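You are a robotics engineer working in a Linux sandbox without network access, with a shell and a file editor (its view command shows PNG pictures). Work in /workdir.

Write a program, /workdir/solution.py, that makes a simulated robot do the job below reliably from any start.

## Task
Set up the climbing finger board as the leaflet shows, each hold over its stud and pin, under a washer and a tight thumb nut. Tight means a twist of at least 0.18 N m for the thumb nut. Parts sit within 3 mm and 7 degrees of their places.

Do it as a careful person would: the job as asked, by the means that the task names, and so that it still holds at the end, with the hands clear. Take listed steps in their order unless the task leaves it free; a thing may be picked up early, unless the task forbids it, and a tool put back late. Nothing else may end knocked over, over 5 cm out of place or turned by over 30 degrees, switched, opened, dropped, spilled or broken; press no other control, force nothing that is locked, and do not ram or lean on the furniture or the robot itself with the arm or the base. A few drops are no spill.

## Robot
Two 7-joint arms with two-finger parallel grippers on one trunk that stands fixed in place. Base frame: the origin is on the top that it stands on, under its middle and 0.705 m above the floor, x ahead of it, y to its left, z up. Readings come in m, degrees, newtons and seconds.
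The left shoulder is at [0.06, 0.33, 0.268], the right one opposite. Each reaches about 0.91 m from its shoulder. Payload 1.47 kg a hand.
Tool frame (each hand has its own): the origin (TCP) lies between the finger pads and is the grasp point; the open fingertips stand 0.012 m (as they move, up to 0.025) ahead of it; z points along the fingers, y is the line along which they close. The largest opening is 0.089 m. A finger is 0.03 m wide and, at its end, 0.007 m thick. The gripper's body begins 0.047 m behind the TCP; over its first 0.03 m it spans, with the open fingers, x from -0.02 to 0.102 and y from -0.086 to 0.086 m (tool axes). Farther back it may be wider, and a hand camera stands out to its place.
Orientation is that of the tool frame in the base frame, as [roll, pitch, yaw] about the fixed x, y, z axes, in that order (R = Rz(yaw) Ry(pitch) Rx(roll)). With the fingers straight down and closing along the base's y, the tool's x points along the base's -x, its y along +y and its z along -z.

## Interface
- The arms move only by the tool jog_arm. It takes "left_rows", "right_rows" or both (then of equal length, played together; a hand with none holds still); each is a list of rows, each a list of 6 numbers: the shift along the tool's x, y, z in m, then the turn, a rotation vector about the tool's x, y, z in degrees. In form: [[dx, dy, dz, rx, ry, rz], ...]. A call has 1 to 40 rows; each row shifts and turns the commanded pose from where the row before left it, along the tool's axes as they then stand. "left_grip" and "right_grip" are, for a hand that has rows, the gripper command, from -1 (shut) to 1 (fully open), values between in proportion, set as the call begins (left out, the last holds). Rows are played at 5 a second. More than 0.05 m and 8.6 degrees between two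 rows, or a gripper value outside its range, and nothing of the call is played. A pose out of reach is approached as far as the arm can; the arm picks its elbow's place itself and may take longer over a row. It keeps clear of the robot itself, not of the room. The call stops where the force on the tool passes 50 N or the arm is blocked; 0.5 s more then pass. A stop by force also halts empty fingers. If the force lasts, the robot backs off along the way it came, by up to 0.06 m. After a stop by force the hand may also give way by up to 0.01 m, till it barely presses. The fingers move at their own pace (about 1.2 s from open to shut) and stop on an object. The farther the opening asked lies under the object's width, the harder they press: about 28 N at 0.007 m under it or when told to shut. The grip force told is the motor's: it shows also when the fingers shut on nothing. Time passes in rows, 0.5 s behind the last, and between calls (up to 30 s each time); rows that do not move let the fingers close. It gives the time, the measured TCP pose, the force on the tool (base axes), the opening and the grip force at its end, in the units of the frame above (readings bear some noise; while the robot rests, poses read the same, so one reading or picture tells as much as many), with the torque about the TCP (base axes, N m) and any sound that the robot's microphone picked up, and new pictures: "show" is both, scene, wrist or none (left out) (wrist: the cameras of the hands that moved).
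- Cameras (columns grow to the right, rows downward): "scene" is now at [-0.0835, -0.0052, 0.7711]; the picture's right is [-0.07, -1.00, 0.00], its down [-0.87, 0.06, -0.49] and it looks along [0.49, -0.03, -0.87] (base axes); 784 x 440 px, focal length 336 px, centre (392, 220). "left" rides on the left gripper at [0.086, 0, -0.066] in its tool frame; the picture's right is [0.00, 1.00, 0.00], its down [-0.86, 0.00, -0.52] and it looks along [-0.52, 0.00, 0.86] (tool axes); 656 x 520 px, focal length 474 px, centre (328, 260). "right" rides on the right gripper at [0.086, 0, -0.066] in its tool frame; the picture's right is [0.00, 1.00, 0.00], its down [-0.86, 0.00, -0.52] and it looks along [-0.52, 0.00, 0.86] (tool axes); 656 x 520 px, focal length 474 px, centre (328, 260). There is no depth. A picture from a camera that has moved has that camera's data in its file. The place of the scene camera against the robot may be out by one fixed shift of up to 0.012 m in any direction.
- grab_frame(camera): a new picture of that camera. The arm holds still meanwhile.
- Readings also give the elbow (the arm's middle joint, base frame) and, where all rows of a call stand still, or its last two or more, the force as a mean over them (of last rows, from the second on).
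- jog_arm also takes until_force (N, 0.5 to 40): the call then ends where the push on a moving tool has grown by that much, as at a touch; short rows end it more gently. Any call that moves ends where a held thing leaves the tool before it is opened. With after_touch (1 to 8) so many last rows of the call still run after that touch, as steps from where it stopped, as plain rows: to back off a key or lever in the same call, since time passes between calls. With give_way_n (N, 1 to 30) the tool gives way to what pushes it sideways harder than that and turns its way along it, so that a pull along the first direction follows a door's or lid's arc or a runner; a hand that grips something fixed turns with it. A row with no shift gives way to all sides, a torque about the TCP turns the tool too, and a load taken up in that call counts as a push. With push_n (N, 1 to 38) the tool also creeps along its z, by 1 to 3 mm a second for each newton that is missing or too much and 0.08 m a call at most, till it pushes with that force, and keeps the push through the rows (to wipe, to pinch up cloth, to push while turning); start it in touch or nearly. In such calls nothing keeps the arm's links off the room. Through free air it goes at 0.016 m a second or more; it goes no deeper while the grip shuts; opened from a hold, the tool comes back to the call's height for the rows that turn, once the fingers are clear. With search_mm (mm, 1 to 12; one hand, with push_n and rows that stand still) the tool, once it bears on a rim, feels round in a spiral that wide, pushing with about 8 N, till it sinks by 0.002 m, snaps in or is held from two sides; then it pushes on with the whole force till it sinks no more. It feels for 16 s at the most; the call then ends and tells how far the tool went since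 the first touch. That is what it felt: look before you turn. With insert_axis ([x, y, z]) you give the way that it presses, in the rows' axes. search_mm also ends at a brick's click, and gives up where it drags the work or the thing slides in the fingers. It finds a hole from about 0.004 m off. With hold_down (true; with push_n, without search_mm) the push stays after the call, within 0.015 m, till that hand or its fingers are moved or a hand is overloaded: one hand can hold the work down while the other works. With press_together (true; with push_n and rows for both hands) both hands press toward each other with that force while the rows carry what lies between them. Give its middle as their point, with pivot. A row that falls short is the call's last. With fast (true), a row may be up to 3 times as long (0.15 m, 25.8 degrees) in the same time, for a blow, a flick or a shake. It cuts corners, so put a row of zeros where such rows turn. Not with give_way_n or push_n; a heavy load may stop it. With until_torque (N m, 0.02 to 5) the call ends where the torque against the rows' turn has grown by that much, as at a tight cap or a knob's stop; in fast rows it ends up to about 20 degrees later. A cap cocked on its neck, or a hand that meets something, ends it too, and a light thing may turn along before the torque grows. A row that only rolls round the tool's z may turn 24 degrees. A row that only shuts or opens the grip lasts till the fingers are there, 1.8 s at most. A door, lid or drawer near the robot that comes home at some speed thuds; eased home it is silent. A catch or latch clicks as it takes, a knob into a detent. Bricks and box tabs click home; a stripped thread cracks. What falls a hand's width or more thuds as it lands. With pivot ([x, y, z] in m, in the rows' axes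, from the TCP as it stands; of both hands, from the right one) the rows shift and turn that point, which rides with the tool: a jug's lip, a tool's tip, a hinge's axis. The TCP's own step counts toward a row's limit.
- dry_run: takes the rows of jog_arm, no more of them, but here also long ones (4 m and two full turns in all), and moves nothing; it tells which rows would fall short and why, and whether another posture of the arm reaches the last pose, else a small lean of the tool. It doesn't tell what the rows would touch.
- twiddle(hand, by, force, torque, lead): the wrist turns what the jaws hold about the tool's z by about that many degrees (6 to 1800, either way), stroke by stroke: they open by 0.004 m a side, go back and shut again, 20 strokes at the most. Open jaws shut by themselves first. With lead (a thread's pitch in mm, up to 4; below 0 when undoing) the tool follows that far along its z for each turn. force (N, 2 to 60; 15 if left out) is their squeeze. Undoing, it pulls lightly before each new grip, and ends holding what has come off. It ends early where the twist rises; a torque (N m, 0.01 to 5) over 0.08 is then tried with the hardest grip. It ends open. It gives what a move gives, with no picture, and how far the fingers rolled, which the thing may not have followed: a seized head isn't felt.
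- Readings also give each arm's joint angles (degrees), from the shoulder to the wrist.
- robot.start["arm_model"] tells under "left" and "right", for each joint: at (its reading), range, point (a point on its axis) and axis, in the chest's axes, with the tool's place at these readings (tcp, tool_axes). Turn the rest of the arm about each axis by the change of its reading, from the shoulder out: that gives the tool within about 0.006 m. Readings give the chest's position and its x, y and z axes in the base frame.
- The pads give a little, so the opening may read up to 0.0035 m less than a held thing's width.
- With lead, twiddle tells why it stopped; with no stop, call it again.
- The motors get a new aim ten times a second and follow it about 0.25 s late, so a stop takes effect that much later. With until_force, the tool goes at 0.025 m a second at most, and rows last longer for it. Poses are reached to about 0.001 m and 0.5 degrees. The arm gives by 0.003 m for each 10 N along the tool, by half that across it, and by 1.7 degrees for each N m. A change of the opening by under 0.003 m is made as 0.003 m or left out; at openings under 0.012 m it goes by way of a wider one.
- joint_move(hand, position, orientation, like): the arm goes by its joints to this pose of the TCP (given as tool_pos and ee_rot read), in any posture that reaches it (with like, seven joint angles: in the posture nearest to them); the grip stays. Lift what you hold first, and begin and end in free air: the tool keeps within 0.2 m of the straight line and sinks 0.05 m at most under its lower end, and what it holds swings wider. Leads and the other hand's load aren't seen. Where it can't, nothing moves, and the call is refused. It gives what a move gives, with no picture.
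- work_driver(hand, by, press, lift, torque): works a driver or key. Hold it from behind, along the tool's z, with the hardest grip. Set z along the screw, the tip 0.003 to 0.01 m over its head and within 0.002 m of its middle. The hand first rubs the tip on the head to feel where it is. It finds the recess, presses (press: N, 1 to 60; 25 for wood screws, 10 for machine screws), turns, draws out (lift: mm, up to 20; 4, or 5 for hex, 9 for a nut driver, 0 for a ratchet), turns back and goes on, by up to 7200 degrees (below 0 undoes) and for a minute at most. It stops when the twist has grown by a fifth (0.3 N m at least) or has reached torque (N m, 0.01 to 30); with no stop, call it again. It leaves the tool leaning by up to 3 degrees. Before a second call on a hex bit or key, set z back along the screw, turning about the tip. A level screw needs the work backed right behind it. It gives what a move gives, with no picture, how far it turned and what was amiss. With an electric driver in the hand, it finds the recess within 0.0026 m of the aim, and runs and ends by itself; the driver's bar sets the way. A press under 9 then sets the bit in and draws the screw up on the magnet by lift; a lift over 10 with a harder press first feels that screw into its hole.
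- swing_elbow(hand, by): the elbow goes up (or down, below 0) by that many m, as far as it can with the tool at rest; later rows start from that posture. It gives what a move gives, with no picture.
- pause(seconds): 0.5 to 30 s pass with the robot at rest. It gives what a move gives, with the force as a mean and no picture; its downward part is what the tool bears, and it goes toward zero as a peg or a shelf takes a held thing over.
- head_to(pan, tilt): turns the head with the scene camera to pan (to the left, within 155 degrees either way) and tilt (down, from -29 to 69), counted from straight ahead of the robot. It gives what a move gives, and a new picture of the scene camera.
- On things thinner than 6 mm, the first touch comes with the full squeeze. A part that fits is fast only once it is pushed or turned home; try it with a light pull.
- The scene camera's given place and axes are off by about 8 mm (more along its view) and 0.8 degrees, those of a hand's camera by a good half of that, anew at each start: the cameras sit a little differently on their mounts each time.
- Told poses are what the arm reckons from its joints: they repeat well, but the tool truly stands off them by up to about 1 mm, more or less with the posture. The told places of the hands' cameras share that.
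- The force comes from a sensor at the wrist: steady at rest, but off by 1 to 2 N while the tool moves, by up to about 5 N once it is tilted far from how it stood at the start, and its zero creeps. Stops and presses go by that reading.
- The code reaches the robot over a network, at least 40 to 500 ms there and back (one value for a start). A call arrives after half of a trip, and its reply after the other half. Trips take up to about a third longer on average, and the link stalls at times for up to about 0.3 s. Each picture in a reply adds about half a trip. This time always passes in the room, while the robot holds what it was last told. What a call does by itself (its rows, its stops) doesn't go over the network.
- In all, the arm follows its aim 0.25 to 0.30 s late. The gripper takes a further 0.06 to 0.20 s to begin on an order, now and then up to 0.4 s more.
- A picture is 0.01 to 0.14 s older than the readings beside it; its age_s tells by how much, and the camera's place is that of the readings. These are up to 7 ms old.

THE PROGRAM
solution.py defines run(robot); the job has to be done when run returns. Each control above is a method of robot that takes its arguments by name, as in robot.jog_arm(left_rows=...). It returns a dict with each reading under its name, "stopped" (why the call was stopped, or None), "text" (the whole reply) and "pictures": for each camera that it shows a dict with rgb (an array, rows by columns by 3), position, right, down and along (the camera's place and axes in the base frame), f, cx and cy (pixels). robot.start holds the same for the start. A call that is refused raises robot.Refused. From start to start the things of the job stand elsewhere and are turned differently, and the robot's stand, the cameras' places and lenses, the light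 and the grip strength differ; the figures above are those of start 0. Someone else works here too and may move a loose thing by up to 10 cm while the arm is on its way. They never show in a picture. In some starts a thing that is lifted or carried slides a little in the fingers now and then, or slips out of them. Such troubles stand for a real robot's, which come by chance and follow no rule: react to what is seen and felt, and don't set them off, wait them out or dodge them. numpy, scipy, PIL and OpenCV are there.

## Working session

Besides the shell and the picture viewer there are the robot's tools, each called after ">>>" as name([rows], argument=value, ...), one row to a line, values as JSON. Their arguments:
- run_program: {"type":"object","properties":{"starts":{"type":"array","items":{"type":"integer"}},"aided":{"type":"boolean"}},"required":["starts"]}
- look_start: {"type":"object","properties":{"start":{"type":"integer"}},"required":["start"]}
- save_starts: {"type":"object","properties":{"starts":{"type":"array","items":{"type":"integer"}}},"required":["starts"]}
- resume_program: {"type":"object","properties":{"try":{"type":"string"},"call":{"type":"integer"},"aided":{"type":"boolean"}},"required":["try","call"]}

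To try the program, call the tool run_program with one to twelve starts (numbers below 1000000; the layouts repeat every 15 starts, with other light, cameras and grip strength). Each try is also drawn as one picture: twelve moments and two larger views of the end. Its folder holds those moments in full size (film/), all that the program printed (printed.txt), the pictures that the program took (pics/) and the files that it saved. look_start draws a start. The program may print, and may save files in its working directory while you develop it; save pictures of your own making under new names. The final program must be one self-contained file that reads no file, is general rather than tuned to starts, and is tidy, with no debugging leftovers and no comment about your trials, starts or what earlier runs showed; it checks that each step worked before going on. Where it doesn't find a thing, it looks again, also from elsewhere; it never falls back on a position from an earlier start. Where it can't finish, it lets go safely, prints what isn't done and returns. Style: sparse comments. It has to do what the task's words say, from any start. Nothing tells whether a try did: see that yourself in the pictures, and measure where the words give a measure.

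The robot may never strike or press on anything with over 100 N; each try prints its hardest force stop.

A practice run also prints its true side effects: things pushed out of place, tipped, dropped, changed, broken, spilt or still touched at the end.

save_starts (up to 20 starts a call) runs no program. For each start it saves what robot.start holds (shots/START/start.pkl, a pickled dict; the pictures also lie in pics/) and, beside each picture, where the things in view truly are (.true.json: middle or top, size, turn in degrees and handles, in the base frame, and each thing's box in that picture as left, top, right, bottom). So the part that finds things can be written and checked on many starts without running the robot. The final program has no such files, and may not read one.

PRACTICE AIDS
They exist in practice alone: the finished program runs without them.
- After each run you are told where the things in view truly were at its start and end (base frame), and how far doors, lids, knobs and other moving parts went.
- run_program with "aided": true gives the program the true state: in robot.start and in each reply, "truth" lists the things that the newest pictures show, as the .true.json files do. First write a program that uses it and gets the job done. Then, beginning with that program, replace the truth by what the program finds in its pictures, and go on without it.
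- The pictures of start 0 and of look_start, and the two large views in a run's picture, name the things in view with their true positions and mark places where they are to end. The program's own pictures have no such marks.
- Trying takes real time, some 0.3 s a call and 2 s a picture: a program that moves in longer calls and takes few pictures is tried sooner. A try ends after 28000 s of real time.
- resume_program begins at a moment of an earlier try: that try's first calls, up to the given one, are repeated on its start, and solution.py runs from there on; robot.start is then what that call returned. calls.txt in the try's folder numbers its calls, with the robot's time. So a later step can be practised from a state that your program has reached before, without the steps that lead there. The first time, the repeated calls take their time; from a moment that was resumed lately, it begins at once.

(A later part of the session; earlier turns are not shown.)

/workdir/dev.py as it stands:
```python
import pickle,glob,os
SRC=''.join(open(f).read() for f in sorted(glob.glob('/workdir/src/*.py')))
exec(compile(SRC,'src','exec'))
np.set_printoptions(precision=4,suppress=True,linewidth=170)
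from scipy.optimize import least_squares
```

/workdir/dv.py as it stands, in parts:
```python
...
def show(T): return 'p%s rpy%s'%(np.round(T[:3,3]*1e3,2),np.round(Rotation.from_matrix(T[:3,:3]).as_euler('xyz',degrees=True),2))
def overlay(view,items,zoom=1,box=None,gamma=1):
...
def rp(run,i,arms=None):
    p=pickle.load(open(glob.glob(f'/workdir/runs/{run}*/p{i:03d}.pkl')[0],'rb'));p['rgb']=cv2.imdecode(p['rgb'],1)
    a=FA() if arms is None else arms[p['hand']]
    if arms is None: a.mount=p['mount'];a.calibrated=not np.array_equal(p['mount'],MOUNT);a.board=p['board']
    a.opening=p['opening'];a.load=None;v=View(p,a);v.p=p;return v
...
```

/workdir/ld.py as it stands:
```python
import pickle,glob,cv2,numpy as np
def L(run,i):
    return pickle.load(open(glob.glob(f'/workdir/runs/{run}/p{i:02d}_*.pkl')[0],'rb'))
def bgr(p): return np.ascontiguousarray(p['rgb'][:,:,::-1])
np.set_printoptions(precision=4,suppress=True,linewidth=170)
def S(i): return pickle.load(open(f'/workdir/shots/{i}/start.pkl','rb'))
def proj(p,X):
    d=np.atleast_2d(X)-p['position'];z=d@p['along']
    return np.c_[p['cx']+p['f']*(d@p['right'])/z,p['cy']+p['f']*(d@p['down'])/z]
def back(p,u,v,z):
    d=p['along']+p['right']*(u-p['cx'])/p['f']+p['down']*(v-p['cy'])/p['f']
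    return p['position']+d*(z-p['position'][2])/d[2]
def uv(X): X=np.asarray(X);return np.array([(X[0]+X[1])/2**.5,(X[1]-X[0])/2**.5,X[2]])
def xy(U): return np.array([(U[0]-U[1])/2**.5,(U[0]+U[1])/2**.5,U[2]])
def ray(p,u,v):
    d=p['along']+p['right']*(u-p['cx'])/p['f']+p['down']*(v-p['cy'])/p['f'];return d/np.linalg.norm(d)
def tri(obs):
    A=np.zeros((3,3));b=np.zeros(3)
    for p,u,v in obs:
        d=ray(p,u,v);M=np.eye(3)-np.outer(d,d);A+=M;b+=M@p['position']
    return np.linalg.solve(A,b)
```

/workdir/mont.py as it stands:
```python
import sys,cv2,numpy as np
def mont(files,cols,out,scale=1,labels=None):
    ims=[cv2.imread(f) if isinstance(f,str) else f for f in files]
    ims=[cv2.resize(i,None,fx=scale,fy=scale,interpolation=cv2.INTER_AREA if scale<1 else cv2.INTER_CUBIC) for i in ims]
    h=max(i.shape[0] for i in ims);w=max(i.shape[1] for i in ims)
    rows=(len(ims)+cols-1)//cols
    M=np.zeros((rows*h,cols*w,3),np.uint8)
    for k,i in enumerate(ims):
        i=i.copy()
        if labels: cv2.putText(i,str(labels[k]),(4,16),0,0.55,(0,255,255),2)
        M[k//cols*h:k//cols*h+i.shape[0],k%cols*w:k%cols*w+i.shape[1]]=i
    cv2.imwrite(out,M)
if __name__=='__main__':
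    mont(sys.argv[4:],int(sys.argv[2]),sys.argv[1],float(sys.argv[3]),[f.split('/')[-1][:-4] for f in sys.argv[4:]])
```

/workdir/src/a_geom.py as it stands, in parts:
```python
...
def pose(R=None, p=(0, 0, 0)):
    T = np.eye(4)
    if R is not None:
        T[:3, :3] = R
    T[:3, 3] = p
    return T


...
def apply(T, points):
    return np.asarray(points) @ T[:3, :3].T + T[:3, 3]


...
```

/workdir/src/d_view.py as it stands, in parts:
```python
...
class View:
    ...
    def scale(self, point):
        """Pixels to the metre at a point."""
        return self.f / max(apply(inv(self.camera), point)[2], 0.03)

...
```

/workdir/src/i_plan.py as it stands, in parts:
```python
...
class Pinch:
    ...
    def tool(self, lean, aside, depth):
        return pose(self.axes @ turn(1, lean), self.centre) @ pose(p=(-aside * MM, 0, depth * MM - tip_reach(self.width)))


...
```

View /workdir/v/a.png

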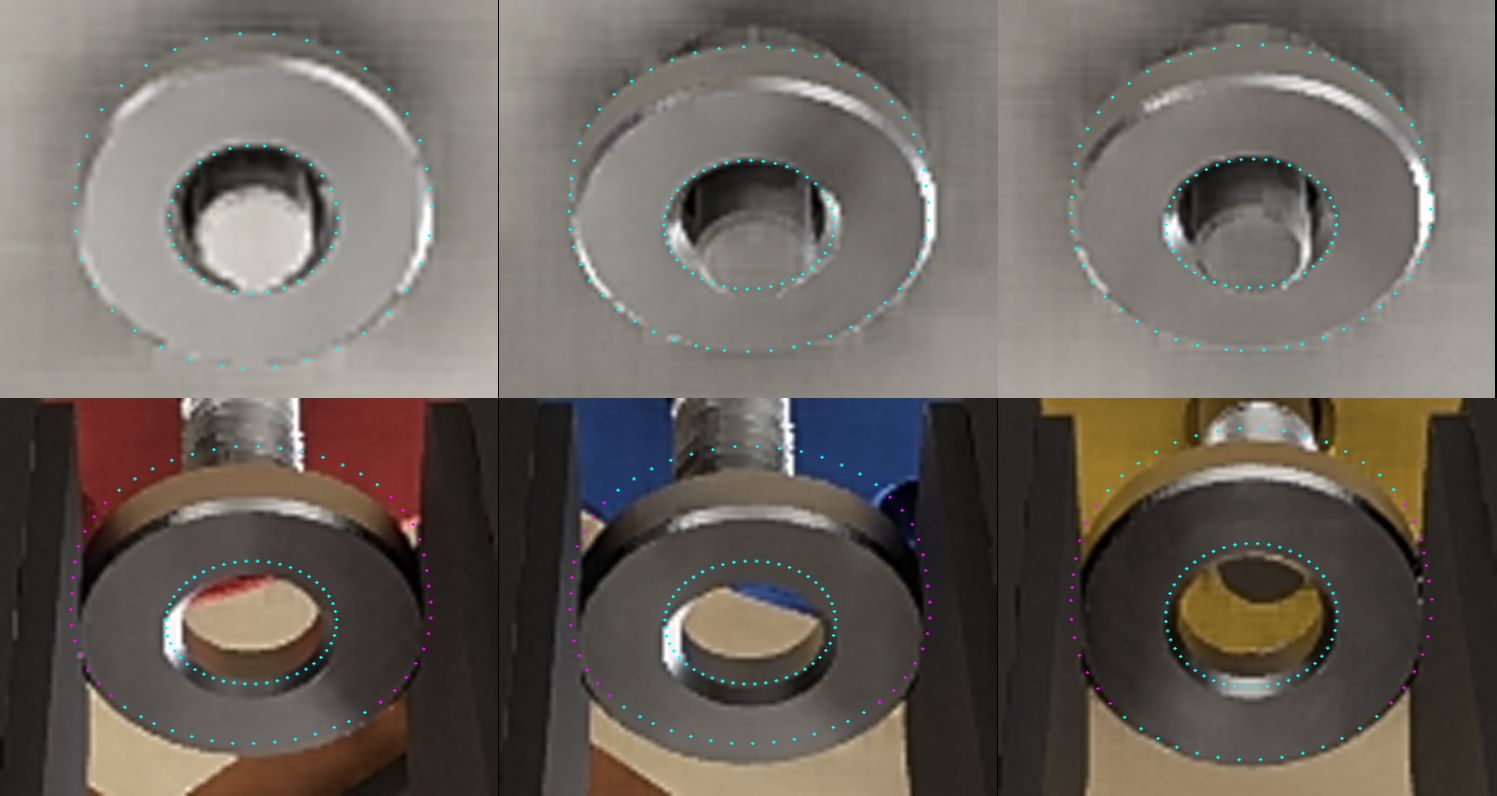

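```bash
cd /workdir; cat > t2.py <<'E'
from dv import *
R='014_start1';ims=[]
for i in (28,38,58,63,68):
    v=rp(R,i);print(i,show(inv(v.p['tcp'])@v.tool))
W2=Shape("washer","any",[lathe([(10.2,0),(10.8,.6),(10.8,3.4),(10.2,4)])],[(0,0,4.4,0.8)],round=True,reversible=True)
for i in (58,63,68):
    v=rp(R,i);T=v.p['tcp']@v.p['grip']
    for W in (WASHER,W2):
        f=fit(W,T,[v],(1.5,.3,.7,1,3,1),v.tool[:3,:3],(10,6,4,2.5,2));print(i,show(inv(v.p['tcp'])@f.pose@inv(v.p['grip'])),f.score,f.holes)
        s=v.scale(T[:3,3]);z=16000/s
        ims.append(overlay(v,[(W,f.pose)],z,(apply(T,WASHER.middle),int(500/z),int(400/z))))
mont(ims[::2]+ims[1::2],3,'v/a.png',1)
E
python t2.py
```

```text
28 p[ 0.28 -0.62  0.56] rpy[ 0.09 -0.02  0.06]
38 p[-0.31 -0.51  0.1 ] rpy[-0.02 -0.07  0.06]
58 p[ 1.78 -0.32 -0.  ] rpy[-0.08  0.03  0.07]
63 p[ 1.41 -0.14 -0.09] rpy[-0.02  0.11  0.08]
68 p[ 1.55 -0.98  0.21] rpy[-0.04  0.05  0.09]
58 p[ 0.3  -0.36  0.15] rpy[-0.22  0.21 -0.03] 0.6851392159995537 0.5083150175008393
58 p[ 1.37 -0.23 -0.08] rpy[-0.06 -1.96 -0.01] 0.6865604395949374 0.48732811830932005
63 p[-0.3  -0.05 -0.25] rpy[ 0.08  0.03 -0.01] 0.7055920799903874 0.5459314763094061
63 p[ 0.72 -0.02 -0.3 ] rpy[ 0.18 -2.47  0.03] 0.5522938153936334 0.24973259134914988
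68 p[-0.01 -1.07  0.15] rpy[-0.31  2.03 -0.07] 0.8006087684500686 0.7087162067702932
68 p[ 0.84 -0.22  0.1 ] rpy[ 0.14 -0.35  0.05] 0.6070627396747222 0.6361177515851769
```

View /workdir/v/a.png

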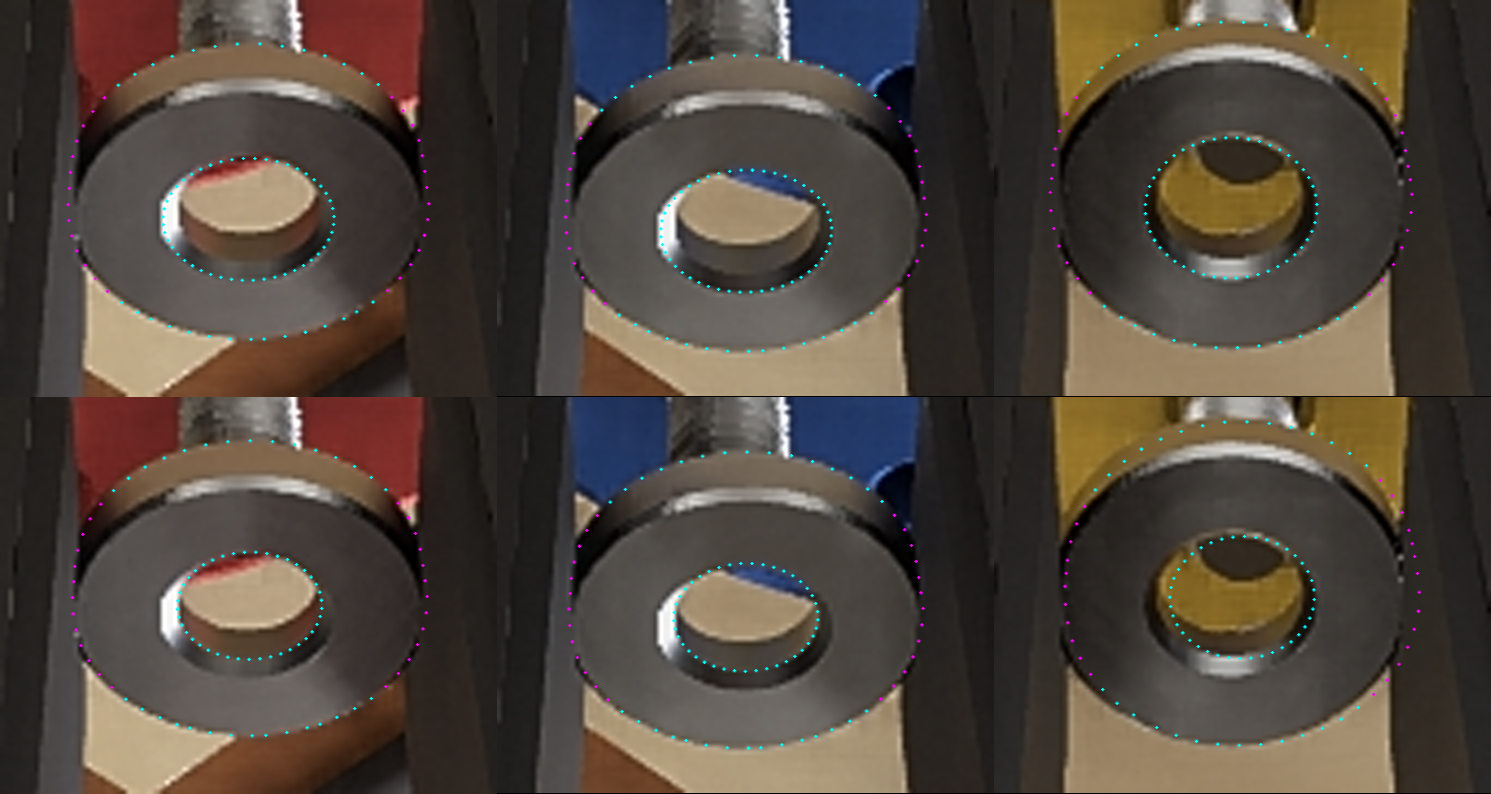

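```bash
cd /workdir && ls && wc -l src/*.py dev.py hook.py dv.py t.py solution.py && cat solution.py dev.py hook.py dv.py
```

```text
__pycache__
ba.py
ba2.py
ba_out.pkl
caps.py
dev.py
dv.py
g.py
hf.py
holds0.pkl
holds1.pkl
hook.py
kin0.py
kin1.py
ld.py
lib0.py
mont.py
o.py
pics
runs
shots
solution.py
src
start0
t.py
t2.py
v
  117 src/a_geom.py
  113 src/b_kin.py
  129 src/c_shapes.py
  142 src/d_view.py
   92 src/e0_fit.py
  225 src/e1_find.py
  139 src/f_room.py
  290 src/g_arm.py
  216 src/h_survey.py
  217 src/i_plan.py
  152 src/j_job.py
    5 dev.py
   35 hook.py
   69 dv.py
   31 t.py
   10 solution.py
 1982 total
exec(open('/workdir/dev.py').read());exec(open('/workdir/hook.py').read())
def run(robot):
    job=Job(robot)
    try:
        job.survey()
        for k,(shape,target) in enumerate(job.steps[:11]):
            save_state(job,f'state{k}.pkl');note('STEP',k)
            job.do_step(shape,target)
    except Trouble as e: print('TROUBLE',e)
    save_state(job)
import pickle,glob,os
SRC=''.join(open(f).read() for f in sorted(glob.glob('/workdir/src/*.py')))
exec(compile(SRC,'src','exec'))
np.set_printoptions(precision=4,suppress=True,linewidth=170)
from scipy.optimize import least_squares
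# development hooks: log calls, save pictures and state
import time as _t
_LOG=open('log.txt','w',buffering=1);_N=[0];_T0=_t.process_time();_CALLS=[0];_NOW=[0]
def note(*a): print(f'[{_CALLS[0]} p{_N[0]} t{_NOW[0]:.0f} c{_t.process_time()-_T0:.0f}]',*a,file=_LOG)
def show(T): return 'p%s r%s'%(' '.join('%.1f'%x for x in T[:3,3]*1e3).join('[]'),' '.join('%.1f'%x for x in Rotation.from_matrix(T[:3,:3]).as_euler('xyz',degrees=True)).join('[]'))
np.set_printoptions(precision=2,suppress=True,linewidth=200)
def _look(self):
    r=self.robot.grab_frame(camera=self.hand);p=r['pictures'][self.hand];_CALLS[0]+=1
    d=dict(p,opening=self.opening,hand=self.hand,mount=self.mount,board=self.board,q=self.q,tcp=self.tcp,truth=r.get('truth'),load=self.load and self.load.shape.name,grip=self.grip,parts=[(x.shape.name,x.pose) for x in self.room.parts])
    d['rgb']=cv2.imencode('.png',p['rgb'])[1]
    pickle.dump(d,open(f'p{_N[0]:03d}.pkl','wb'));v=View(p,self);v.n=_N[0];_N[0]+=1
    return v
Arm.look=_look
_read=Arm.read
def read(self,reply): _read(self,reply);_NOW[0]=reply['time_s']
Arm.read=read
_call=Arm.call
def call(self,control,**a):
    try: _call(self,control,**a);_CALLS[0]+=1
    except Trouble as e: note('REFUSED',e);_CALLS[0]+=1;raise
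    extra=' '.join(l for l in self.text.splitlines() if not l.startswith(('left_','right_','time_s','chest','head pan')))
    if self.stopped or control not in('jog_arm','joint_move') or any(w in extra for w in('leant','heard','sound','short','touch')):
        note('  ',self.hand,control,{k:v for k,v in a.items() if 'rows' not in k and k not in('like','hand','position','orientation')},'|',self.stopped,'|',extra[:400],'F',self.force,'z%.1f'%(self.tcp[2,3]*1e3))
Arm.call=call
def save_state(job,name='state.pkl'):
    r=job.room
    pickle.dump(dict(leaflet=r.leaflet,slabs=[s.__dict__ for s in r.slabs],posts=[s.__dict__ for s in r.posts],parts=[(p.shape.name,p.pose,p.placed) for p in r.parts],
      arms=[(a.mount,a.board,a.q) for a in job.arms],steps=[(s.name,T) for s,T in job.steps or []],calls=_CALLS[0]),open(name,'wb'))
def load_state(job,name):
    d=pickle.load(open(name,'rb'));r=job.room;by={s.name:s for s in STOCK}
    def sol(x): s=Solid.__new__(Solid);s.__dict__.update(x);return s
    r.leaflet=d['leaflet'];r.slabs=[sol(x) for x in d['slabs']];r.posts=[sol(x) for x in d['posts']];r.parts=[]
    for n,T,pl in d['parts']: p=Part(by[n],T);p.placed=pl;r.parts.append(p)
    for a,(m,b,q) in zip(job.arms,d['arms']): a.mount,a.board,a.calibrated=m,b,True;a.fence()
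    job.steps=[(by[n],T) for n,T in d['steps']];_CALLS[0]=d['calls'];return d
exec(open('/workdir/dev.py').read())
from ld import L,S,uv,xy
from mont import mont
import time,sys
class FA:
    def __init__(s): s.mount=MOUNT.copy();s.opening=.089;s.calibrated=False;s.board=None
def load(run,ids,arm):
    out=[]
    for i in ids:
        p=L(run,i);arm.opening=p.get('opening',.089);out.append(View(p,arm))
    return out
def show(T): return 'p%s rpy%s'%(np.round(T[:3,3]*1e3,2),np.round(Rotation.from_matrix(T[:3,:3]).as_euler('xyz',degrees=True),2))
def overlay(view,items,zoom=1,box=None,gamma=1):
    im=np.ascontiguousarray(view.rgb[:,:,::-1]);o=np.zeros(2)
    if gamma!=1: im=(255*(im/255.)**gamma).astype(np.uint8)
    if box is not None:
        c=view.project(box[0]) if len(box[0])==3 else np.array(box[0]);o=np.round(c-np.array(box[1:])/2)
        im=cv2.warpAffine(im,np.array([[1,0,-o[0]],[0,1,-o[1]]]),tuple(box[1:]))
    im=cv2.resize(im,None,fx=zoom,fy=zoom,interpolation=cv2.INTER_CUBIC)
    for shape,T in items:
        for P,N,k in shape.edges(apply(inv(T),view.eye),(5 if zoom>2 else 4)/view.scale(apply(T,shape.middle))):
            if not len(P): continue
            px=view.project(apply(T,P))
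            for p,ok in zip(px,view.shows(px)):
                q=(p-o+.5)*zoom-.5
                if np.abs(q).max()<5000: cv2.circle(im,tuple(np.round(q*8).astype(int)),8 if zoom>1.5 else 4,(255,255,0) if ok else (255,0,255),-1,cv2.LINE_AA,3)
    return im
B0=flat_pose(.416,.093,0,45)
def calib(run,ids):
    arm=FA();V=load(run,ids,arm)
    f=fit(BOARD,B0,V,(5,5,1,.1,.1,2),reaches=(20,14,10,6,4,2.5,2,2),calibrate=True);arm.calibrated=True
    for v in V: v.covered=None
    return arm,f,V
def grid(im,low,step,every=20):
    im=np.ascontiguousarray(np.nan_to_num(im)[::-1,:,::-1].astype(np.uint8));h,w=im.shape[:2]
    for g in range(-600,700,every):
        x=int(round((g*MM-low[0])/step));y=h-1-int(round((g*MM-low[1])/step))
        cv2.line(im,(x,0),(x,8),(0,0,255));cv2.putText(im,str(g),(x,18),0,.33,(255,0,0));cv2.line(im,(0,y),(8,y),(0,0,255));cv2.putText(im,str(g),(9,y),0,.33,(255,0,0))
    return im
def mosaic(V,plane,low,high,step):
    st=[]
    for v in V:
        im,ok=v.flattened(plane,low,high,step);im[~ok]=np.nan;st.append(im)
    import warnings;warnings.simplefilter('ignore')
    return grid(np.nanmedian(st,0),low,step)
def rp(run,i,arms=None):
    p=pickle.load(open(glob.glob(f'/workdir/runs/{run}*/p{i:03d}.pkl')[0],'rb'));p['rgb']=cv2.imdecode(p['rgb'],1)
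    a=FA() if arms is None else arms[p['hand']]
    if arms is None: a.mount=p['mount'];a.calibrated=not np.array_equal(p['mount'],MOUNT);a.board=p['board']
    a.opening=p['opening'];a.load=None;v=View(p,a);v.p=p;return v
def state(run,name='state.pkl'): return pickle.load(open(glob.glob(f'/workdir/runs/{run}*/{name}')[0],'rb'))
BY={s.name:s for s in STOCK}
def pics(run,ids,out='v/a.png',cols=5,scale=.5,items=None):
    ims=[]
    for i in ids:
        v=rp(run,i);ims.append(overlay(v,items) if items else v.rgb[:,:,::-1].copy())
    mont(ims,cols,out,scale,list(ids))
class FR:
    class Refused(Exception): pass
    def __init__(s,i=4): s.start=S(i)
def bench(run,name='state.pkl'):
    job=Bench(FR()) if 'Job' not in globals() else Job(FR());d=state(run,name);r=job.room
    def sol(x): s=Solid.__new__(Solid);s.__dict__.update(x);return s
    r.leaflet=d['leaflet'];r.slabs=[sol(x) for x in d['slabs']];r.posts=[sol(x) for x in d['posts']];r.parts=[]
    for n,T,pl in d['parts']: p=Part(BY[n],T);p.placed=pl;r.parts.append(p)
    for a,(m,b,q) in zip(job.arms,d['arms']):
        a.mount,a.board,a.calibrated,a.q=m,b,True,q;a.tcp=a.kin.tool(q)
        if hasattr(a,'fence'): a.fence()
    job.steps=[(BY[n],T) for n,T in d['steps']];return job
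```

```bash
cd /workdir && cat src/a_geom.py src/b_kin.py src/c_shapes.py
```

```text
"""Sets up the climbing finger board as its leaflet shows."""
from dataclasses import dataclass, field
from functools import lru_cache

import cv2
import numpy as np
from scipy import ndimage
from scipy.spatial import ConvexHull, cKDTree
from scipy.spatial.transform import Rotation

MM = 0.001
UP = np.array([0.0, 0.0, 1.0])


class Trouble(Exception):
    """A step went wrong in a way that a fresh attempt may mend."""


class Lost(Trouble):
    """A part cannot be found or reached."""


# ---------------------------------------------------------------- geometry

def turn(axis, degrees):
    """Rotation about a coordinate axis; takes arrays of angles."""
    a = np.radians(degrees)
    i, j = (axis + 1) % 3, (axis + 2) % 3
    R = np.zeros(np.shape(a) + (3, 3))
    R[..., axis, axis] = 1
    R[..., i, i] = R[..., j, j] = np.cos(a)
    R[..., j, i] = np.sin(a)
    R[..., i, j] = -np.sin(a)
    return R


def pose(R=None, p=(0, 0, 0)):
    T = np.eye(4)
    if R is not None:
        T[:3, :3] = R
    T[:3, 3] = p
    return T


def flat_pose(x, y, z, yaw=0.0):
    return pose(turn(2, yaw), (x, y, z))


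def inv(T):
    return pose(T[:3, :3].T, -T[:3, :3].T @ T[:3, 3])


def apply(T, points):
    return np.asarray(points) @ T[:3, :3].T + T[:3, 3]


def shifted(T, by):
    return pose(T[:3, :3], T[:3, 3] + by)


def nudged(T, x):
    """T shifted by x[:3] and turned about its origin by the rotation vector x[3:], in its parent's axes."""
    return pose(cv2.Rodrigues(np.asarray(x[3:6], float))[0] @ T[:3, :3], T[:3, 3] + x[:3])


def rotvec(R):
    return Rotation.from_matrix(R).as_rotvec()


def unit(v):
    return v / np.maximum(np.linalg.norm(v, axis=-1, keepdims=True), 1e-12)


def angle_between(a, b):
    return np.degrees(np.arccos(np.clip(unit(a) @ unit(b), -1, 1)))


def turn_between(A, B):
    return np.degrees(np.arccos(np.clip((np.sum(A[:3, :3] * B[:3, :3]) - 1) / 2, -1, 1)))


def distance(A, B):
    return np.linalg.norm(A[:3, 3] - B[:3, 3])


def heading(v):
    return np.degrees(np.arctan2(v[1], v[0]))


def wrapped(degrees):
    return (degrees + 180) % 360 - 180


def swing(a, b):
    """The least rotation that takes direction a to direction b."""
    axis = np.cross(a, b) + (1e-12, 0, 0)
    return cv2.Rodrigues(axis / np.linalg.norm(axis) * np.radians(angle_between(a, b)))[0]


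def hand_down(yaw, lean=0.0):
    """Tool axes with the camera's side heading yaw; a positive lean swings the fingers toward that side."""
    return turn(2, yaw) @ turn(0, 180) @ turn(1, lean)


def circle(radius, count, centre=(0, 0, 0)):
    a = (np.arange(count) + 0.5) * 2 * np.pi / count
    return np.c_[radius * np.cos(a), radius * np.sin(a), 0 * a] + centre


def rigid_fit(model, seen):
    """Flat pose that lays the model's points on the seen ones, and each point's miss."""
    a, b = model[:, 0] + 1j * model[:, 1], seen[:, 0] + 1j * seen[:, 1]
    spin = np.exp(1j * np.angle(np.vdot(a - a.mean(), b - b.mean())))
    shift = b.mean() - spin * a.mean()
    return flat_pose(shift.real, shift.imag, 0, np.degrees(np.angle(spin))), np.abs(spin * a + shift - b)


# ---------------------------------------------------------------- the arms' build

LINKS = np.array([[0, 0, 0], [0, 0, 0], [0, 0, .293], [.0525, 0, 0], [-.0775, 0, .3425], [0, 0, 0], [-.076, 0, .097]])
FLANGE_TO_TCP = 0.1497
FULL_OPENING = 0.089

# Joint frame, two ends and radius of the capsules that cover the left arm; the right one mirrors it.
CAPSULES = [
    (1, (0, 0, 0), (0, -.06, 0), .05), (1, (0, -.08, .07), (0, -.075, .10), .068),
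    (1, (0, -.045, .10), (0, -.03, .10), .06), (1, (0, 0, .10), (0, 0, .2), .051),
    (2, (0, 0, -.09), (.04, -.035, 0), .052), (3, (0, -.025, 0), (0, .085, 0), .047),
    (3, (0, .085, 0), (-.0775, .075, .085), .047), (3, (-.0775, .075, .085), (-.0775, 0, .09), .049),
    (3, (-.0775, 0, .09), (-.0775, 0, .2), .048), (4, (0, 0, -.14), (0, -.06, 0), .043),
    (5, (0, -.06, 0), (0, .03, 0), .043), (5, (0, .02, 0), (-.076, 0, -.01), .043),
    (5, (-.076, 0, -.02), (-.076, 0, .08), .043),
    (7, (0, 0, -.14), (0, 0, -.085), .042), (7, (.04, 0, -.115), (.09, 0, -.072), .022),
    (7, (-.045, 0, -.12), (-.045, 0, -.10), .025),
    (7, (0, -.062, -.058), (0, .062, -.058), .026), (7, (0, -.042, .002), (0, .042, .002), .023),
]


def beads(a, b, spacing=0.035):
    return np.linspace(a, b, int(np.linalg.norm(np.subtract(b, a)) / spacing) + 2)


def tip_reach(opening):
    """How far the fingertips stand ahead of the TCP; they swing on 55 mm links."""
    return 0.055 * np.sqrt(1 - ((opening - 0.018) / 0.11) ** 2) - 0.030


class Kinematics:
    def __init__(self, hand, start):
        model = start["arm_model"][hand]
        self.sense = np.sign(model["axis"][0][2])
        self.shoulder = np.add(model["point"][0], start["chest position"])
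        self.limits = np.array(model["range"], float)
        balls = [(k, c, r) for k, a, b, r in CAPSULES for c in beads(a, b)]
        self.link = np.array([b[0] for b in balls])
        self.centre = np.array([b[1] for b in balls]) * [1, -self.sense, 1]
        self.radius = np.array([b[2] for b in balls])

    def frames(self, q):
        """Origins and axes of the seven joint frames and the tool, for postures q of shape (n, 7)."""
        p, R = np.tile(self.shoulder, (len(q), 1)), np.tile(np.eye(3), (len(q), 1, 1))
        origins, axes = [], []
        for i in range(7):
            p = p + R @ LINKS[i]
            R = R @ (turn(1, q[:, i]) if i % 2 else turn(2, self.sense * q[:, i]))
            origins.append(p)
            axes.append(R)
        return np.stack(origins + [p + R[:, :, 2] * FLANGE_TO_TCP], 1), np.stack(axes + [R * [-1, -1, 1]], 1)

    def tool(self, q):
        p, R = self.frames(np.array([q], float))
        return pose(R[0, 7], p[0, 7])

    def balls(self, q):
        p, R = self.frames(q)
        return p[:, self.link] + np.einsum("nkij,kj->nki", R[:, self.link], self.centre)

    def slack(self, q):
        """Degrees to the nearest joint limit, a stretched elbow counting as one."""
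        return np.minimum(np.minimum(q - self.limits[:, 0], self.limits[:, 1] - q).min(-1), q[..., 3] - 28)

    def postures(self, T, wrist=np.arange(-171.0, 172, 3)):
        """All postures that reach T with the last joint at one of the given angles."""
        R6 = (T[:3, :3] * [-1, -1, 1]) @ turn(2, -self.sense * wrist)
        d = T[:3, 3] - T[:3, 2] * FLANGE_TO_TCP - R6 @ LINKS[6] - self.shoulder
        upper, fore = LINKS[2] + LINKS[3], LINKS[4]
        a, b = np.linalg.norm(upper), np.linalg.norm(fore)
        bend = ((d ** 2).sum(1) - a * a - b * b) / (2 * a * b)
        q4 = np.degrees(np.arccos(np.clip(bend, -1, 1))) + angle_between(upper, fore)
        R34 = turn(1, q4)
        w = unit(upper + R34 @ fore)
        t = np.cross([0, 1, 0], w)
        e, y6 = unit(d), R6[:, :, 1]
        along = (e * y6).sum(1)
        across = y6 - along[:, None] * e
        size = np.linalg.norm(across, axis=1) * (R34[:, :, 2] * t).sum(1)
        c = -(R34[:, :, 2] * w).sum(1) * along / np.where(np.abs(size) < 1e-9, 1e-9, size)
        ok = (np.abs(bend) < 1) & (np.abs(c) < 1)
        found = []
        for side in (1, -1):
            s = side * np.sqrt(np.clip(1 - c * c, 0, 1))
            tw = c[:, None] * unit(across) + s[:, None] * np.cross(e, unit(across))
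            R3 = np.stack([e, tw, np.cross(e, tw)], 2) @ np.stack([w, t, np.cross(w, t)], 1)
            M = (R3 @ R34).transpose(0, 2, 1) @ R6
            for flip in (1, -1):
                q = np.degrees(np.c_[
                    self.sense * np.arctan2(flip * R3[:, 1, 2], flip * R3[:, 0, 2]),
                    flip * np.arccos(np.clip(R3[:, 2, 2], -1, 1)),
                    self.sense * np.arctan2(flip * R3[:, 2, 1], -flip * R3[:, 2, 0]),
                    np.radians(q4),
                    self.sense * np.arctan2(-M[:, 0, 1], M[:, 1, 1]),
                    np.arctan2(-M[:, 2, 0], M[:, 2, 2]),
                    np.radians(wrist)])
                found.append(q[ok & (self.slack(q) > 0)])
        return np.vstack(found)

    def follow(self, q, T, steps=6):
        """Postures along the straight tool path to T with the least joint motion, from each of the postures q."""
        q, path = np.array(q, float), []
        for k in range(steps + 1):
            p, R = self.frames(q)
            axes = np.stack([R[:, i, :, 1] if i % 2 else self.sense * R[:, i, :, 2] for i in range(7)], 1)
            J = np.concatenate([np.cross(axes, p[:, 7:] - p[:, :7]), axes], 2)
            miss = np.c_[T[:3, 3] - p[:, 7], rotvec(T[:3, :3] @ R[:, 7].transpose(0, 2, 1))]
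            pull = np.linalg.solve(J.transpose(0, 2, 1) @ J + 1e-6 * np.eye(6), miss[:, :, None])
            q = q + np.degrees(J @ pull)[:, :, 0] / max(steps - k, 1)
            path.append(q)
        return np.stack(path, 1)


# ---------------------------------------------------------------- shapes (given in mm)

def lathe(profile, outline=circle(1, 36), at=(0, 0, 0)):
    """Vertices of an outline stacked at each (scale, height) of the profile."""
    return (np.vstack([outline * scale + UP * z for scale, z in profile]) + at) * MM


def block(x, y, z):
    return np.array([(a, b, c) for a in x for b in y for c in z]) * MM


def pebble(top, terms):
    """A hold's body from the scale of its flat top and the cosine terms of its outline's radius."""
    ring = circle(1, 48)
    radius = np.cos(np.outer(np.arctan2(ring[:, 1], ring[:, 0]), range(len(terms)))) @ terms
    taper = [(1 - (1 - top) * share, z) for share, z in ((0, 3), (0, 8), (0.085, 12), (0.46, 18), (1, 22))]
    return lathe([(0.977, 0)] + taper, ring * radius[:, None])


@dataclass(eq=False)
class Shape:
    """Convex bodies with chamfered holes (x, y, radius, chamfer) through them, and smaller shapes fixed on them."""
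    name: str
    colour: str
    bodies: list
    holes: list = field(default_factory=list)
    posts: list = field(default_factory=list)
    round: bool = False
    reversible: bool = False

    def __post_init__(self):
        self.points = np.vstack(self.bodies)
        self.height = self.points[:, 2].max()
        self.middle = (self.points.min(0) + self.points.max(0)) / 2
        self.size = np.linalg.norm(self.points - self.middle, axis=1).max()

    def half_turn(self, axis):
        return pose(turn(axis, 180), self.middle) @ pose(p=-self.middle)

    def outline(self, eye, spacing):
        """Points of the silhouette seen from the eye, with the normals of their tangent planes."""
        axes = swing(UP, self.middle - eye)

        def flat(points):
            seen = (points - eye) @ axes
            return (seen[:, :2] / seen[:, 2:] * 1000).astype(np.float32)

        hulls = [body[cv2.convexHull(flat(body), returnPoints=False)[:, 0]] for body in self.bodies]
        found = []
        for hull in hulls:
            sides = np.roll(hull, -1, 0) - hull
            ends = np.cumsum(np.linalg.norm(sides, axis=1))
            along = np.arange(spacing / 2, ends[-1], spacing)
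            k = np.searchsorted(ends, along)
            P = hull[k] + sides[k] - unit(sides[k]) * (ends[k] - along)[:, None]
            N = unit(np.cross(sides[k], P - eye))
            shown = np.ones(len(P), bool)
            for other in hulls:
                if other is not hull:
                    walls = np.cross(np.roll(other, -1, 0) - other, other - eye)
                    shown &= ((P - eye) @ walls.T).max(1) > 0
            found.append((P[shown], N[shown]))
        return found

    def rims(self, eye, spacing):
        """Like outline, for the visible rims of the holes."""
        face, inward = (self.height, -1) if eye[2] > self.height else (0.0, 1)
        found = []
        for x, y, radius, chamfer in np.array(self.holes) * MM:
            centre = np.array([x, y, face])
            if (eye[2] - face) * -inward < 0.3 * np.linalg.norm(eye - centre):
                continue
            out = circle(1, int(max(2 * np.pi * radius / spacing, 16)))
            P = centre + out * radius + UP * inward * chamfer
            through = P + (eye - P) * (chamfer / np.abs(eye[2] - P[:, 2:]))
            behind = np.linalg.norm(through - centre, axis=1) > radius + chamfer
            P[behind] = centre + out[behind] * (radius + chamfer)
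            N = unit(np.cross(np.cross(UP, out), P - eye))
            found.append((P, N * np.sign((N * out).sum(1))[:, None]))
        return found

    def edges(self, eye, spacing):
        """Groups of edge points with their normals and what lies inside them."""
        outline = self.outline(eye, spacing) if self.colour else []
        return ([(*edge, self.colour) for edge in outline] + [(*edge, "hole") for edge in self.rims(eye, spacing / 2)]
                + [edge for post in self.posts for edge in post.edges(eye, spacing)])


def post(profile, x, y, colour="post", holes=()):
    return Shape("post", colour, [lathe(profile, circle(1, 20), (x, y, 0))], list(holes))


BOARD_TOP, PIN_TOP, DOWEL_TOP, STUD_TOP = 26 * MM, 35.3 * MM, 38 * MM, 66 * MM
PEG_HOLES = [(x, y) for y in (-34, -80) for x in (-40, 0, 40)]
STUDS = [(-112, 50, 90), (112, 55, 180), (-112, -58, 0), (112, -50, -90)]    # with the heading of the pin
DOWEL_ROWS = (78, 26)
PIN_OFFSET, DOWEL_OFFSET = 21, 28
BOARD = Shape("board", None, [block((-160, 160), (-110, 110), (0, 26))], [(x, y, 13, 1.5) for x, y in PEG_HOLES],
              [post([(4, 26), (4, 65), (3, 66)], x, y) for x, y, _ in STUDS]
              + [post([(2.5, 26), (2.5, 33.7), (1, 35.3)], *(x, y) + PIN_OFFSET * turn(2, a)[:2, 0])
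                 for x, y, a in STUDS]
              + [post([(4, 26), (4, 37), (3, 38)], x, y) for y in DOWEL_ROWS for x in (-DOWEL_OFFSET, DOWEL_OFFSET)])

MAT = Shape("mat", "any", [block((-121, 121), (-168.5, 168.5), (0, 8.5))])
TRAY = Shape("tray", "any", MAT.bodies, posts=(
    [post([(18, 9), (18, 17)], x, 82, None, [(x, 82, 13, 0)]) for x in (-75, 0, 75)]
    + [post([(radius, 9), (radius, top)], x, -123, None)
       for x in (-87.5, -29.2, 29.2, 87.5) for radius, top in ((7.5, 16), (3.5, 24))]))
LEAFLET = Shape("leaflet", "any", [np.array([(x, y, z) for x in (-210, 210) for y, z in ((0, 5.5), (151, 265))]) * MM])

HOLD_FORMS = {
    "red": (0.72, (30.68, 4.9, 2.93, 3.4, 0.91, 0.42, 0.51)),
    "blue": (0.7, (30.02, 4.3, 7.19, 1.92, 1.5, 0.57, 0.38)),
    "yellow": (0.78, (29.15, 7.66, 2.65, 0.44, 0.3, -0.16, -0.12)),
    "green": (0.71, (29.19, 1.77, 8.95, 1.88, 2.21, 1.2, 0.76)),
}
HOLDS = {colour: Shape(f"{colour} hold", colour, [pebble(*form)], [(0, 0, 4.5, 1), (PIN_OFFSET, 0, 3, 1)])
         for colour, form in HOLD_FORMS.items()}
RUNGS = {colour: Shape(f"{colour} rung", colour, [block((-46, 46), (-12, 12), (0, height))],
                       [(-DOWEL_OFFSET, 0, 4.5, 1), (DOWEL_OFFSET, 0, 4.5, 1)], reversible=True)
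         for colour, height in (("dark", 20), ("pale", 14))}
WASHER = Shape("washer", "any", [lathe([(10.6, 0), (11, 0.4), (11, 3.6), (10.6, 4)])], [(0, 0, 5.2, 0)],
               round=True, reversible=True)
NUT = Shape("thumb nut", "black",
            [lathe([(14.2, 4.5), (14.7, 5), (14.7, 15.5), (14.4, 16)], circle(1, 6) @ turn(2, a)) for a in (0, 30)]
            + [lathe([(8, 0), (8.5, 0.5), (8.5, 5)])], [(0, 0, 4.5, 0)], round=True)
PEG = Shape("peg", "purple", [lathe([(11, 0), (12.5, 1.5), (12.5, 68.5), (11, 70)])], round=True, reversible=True)
```

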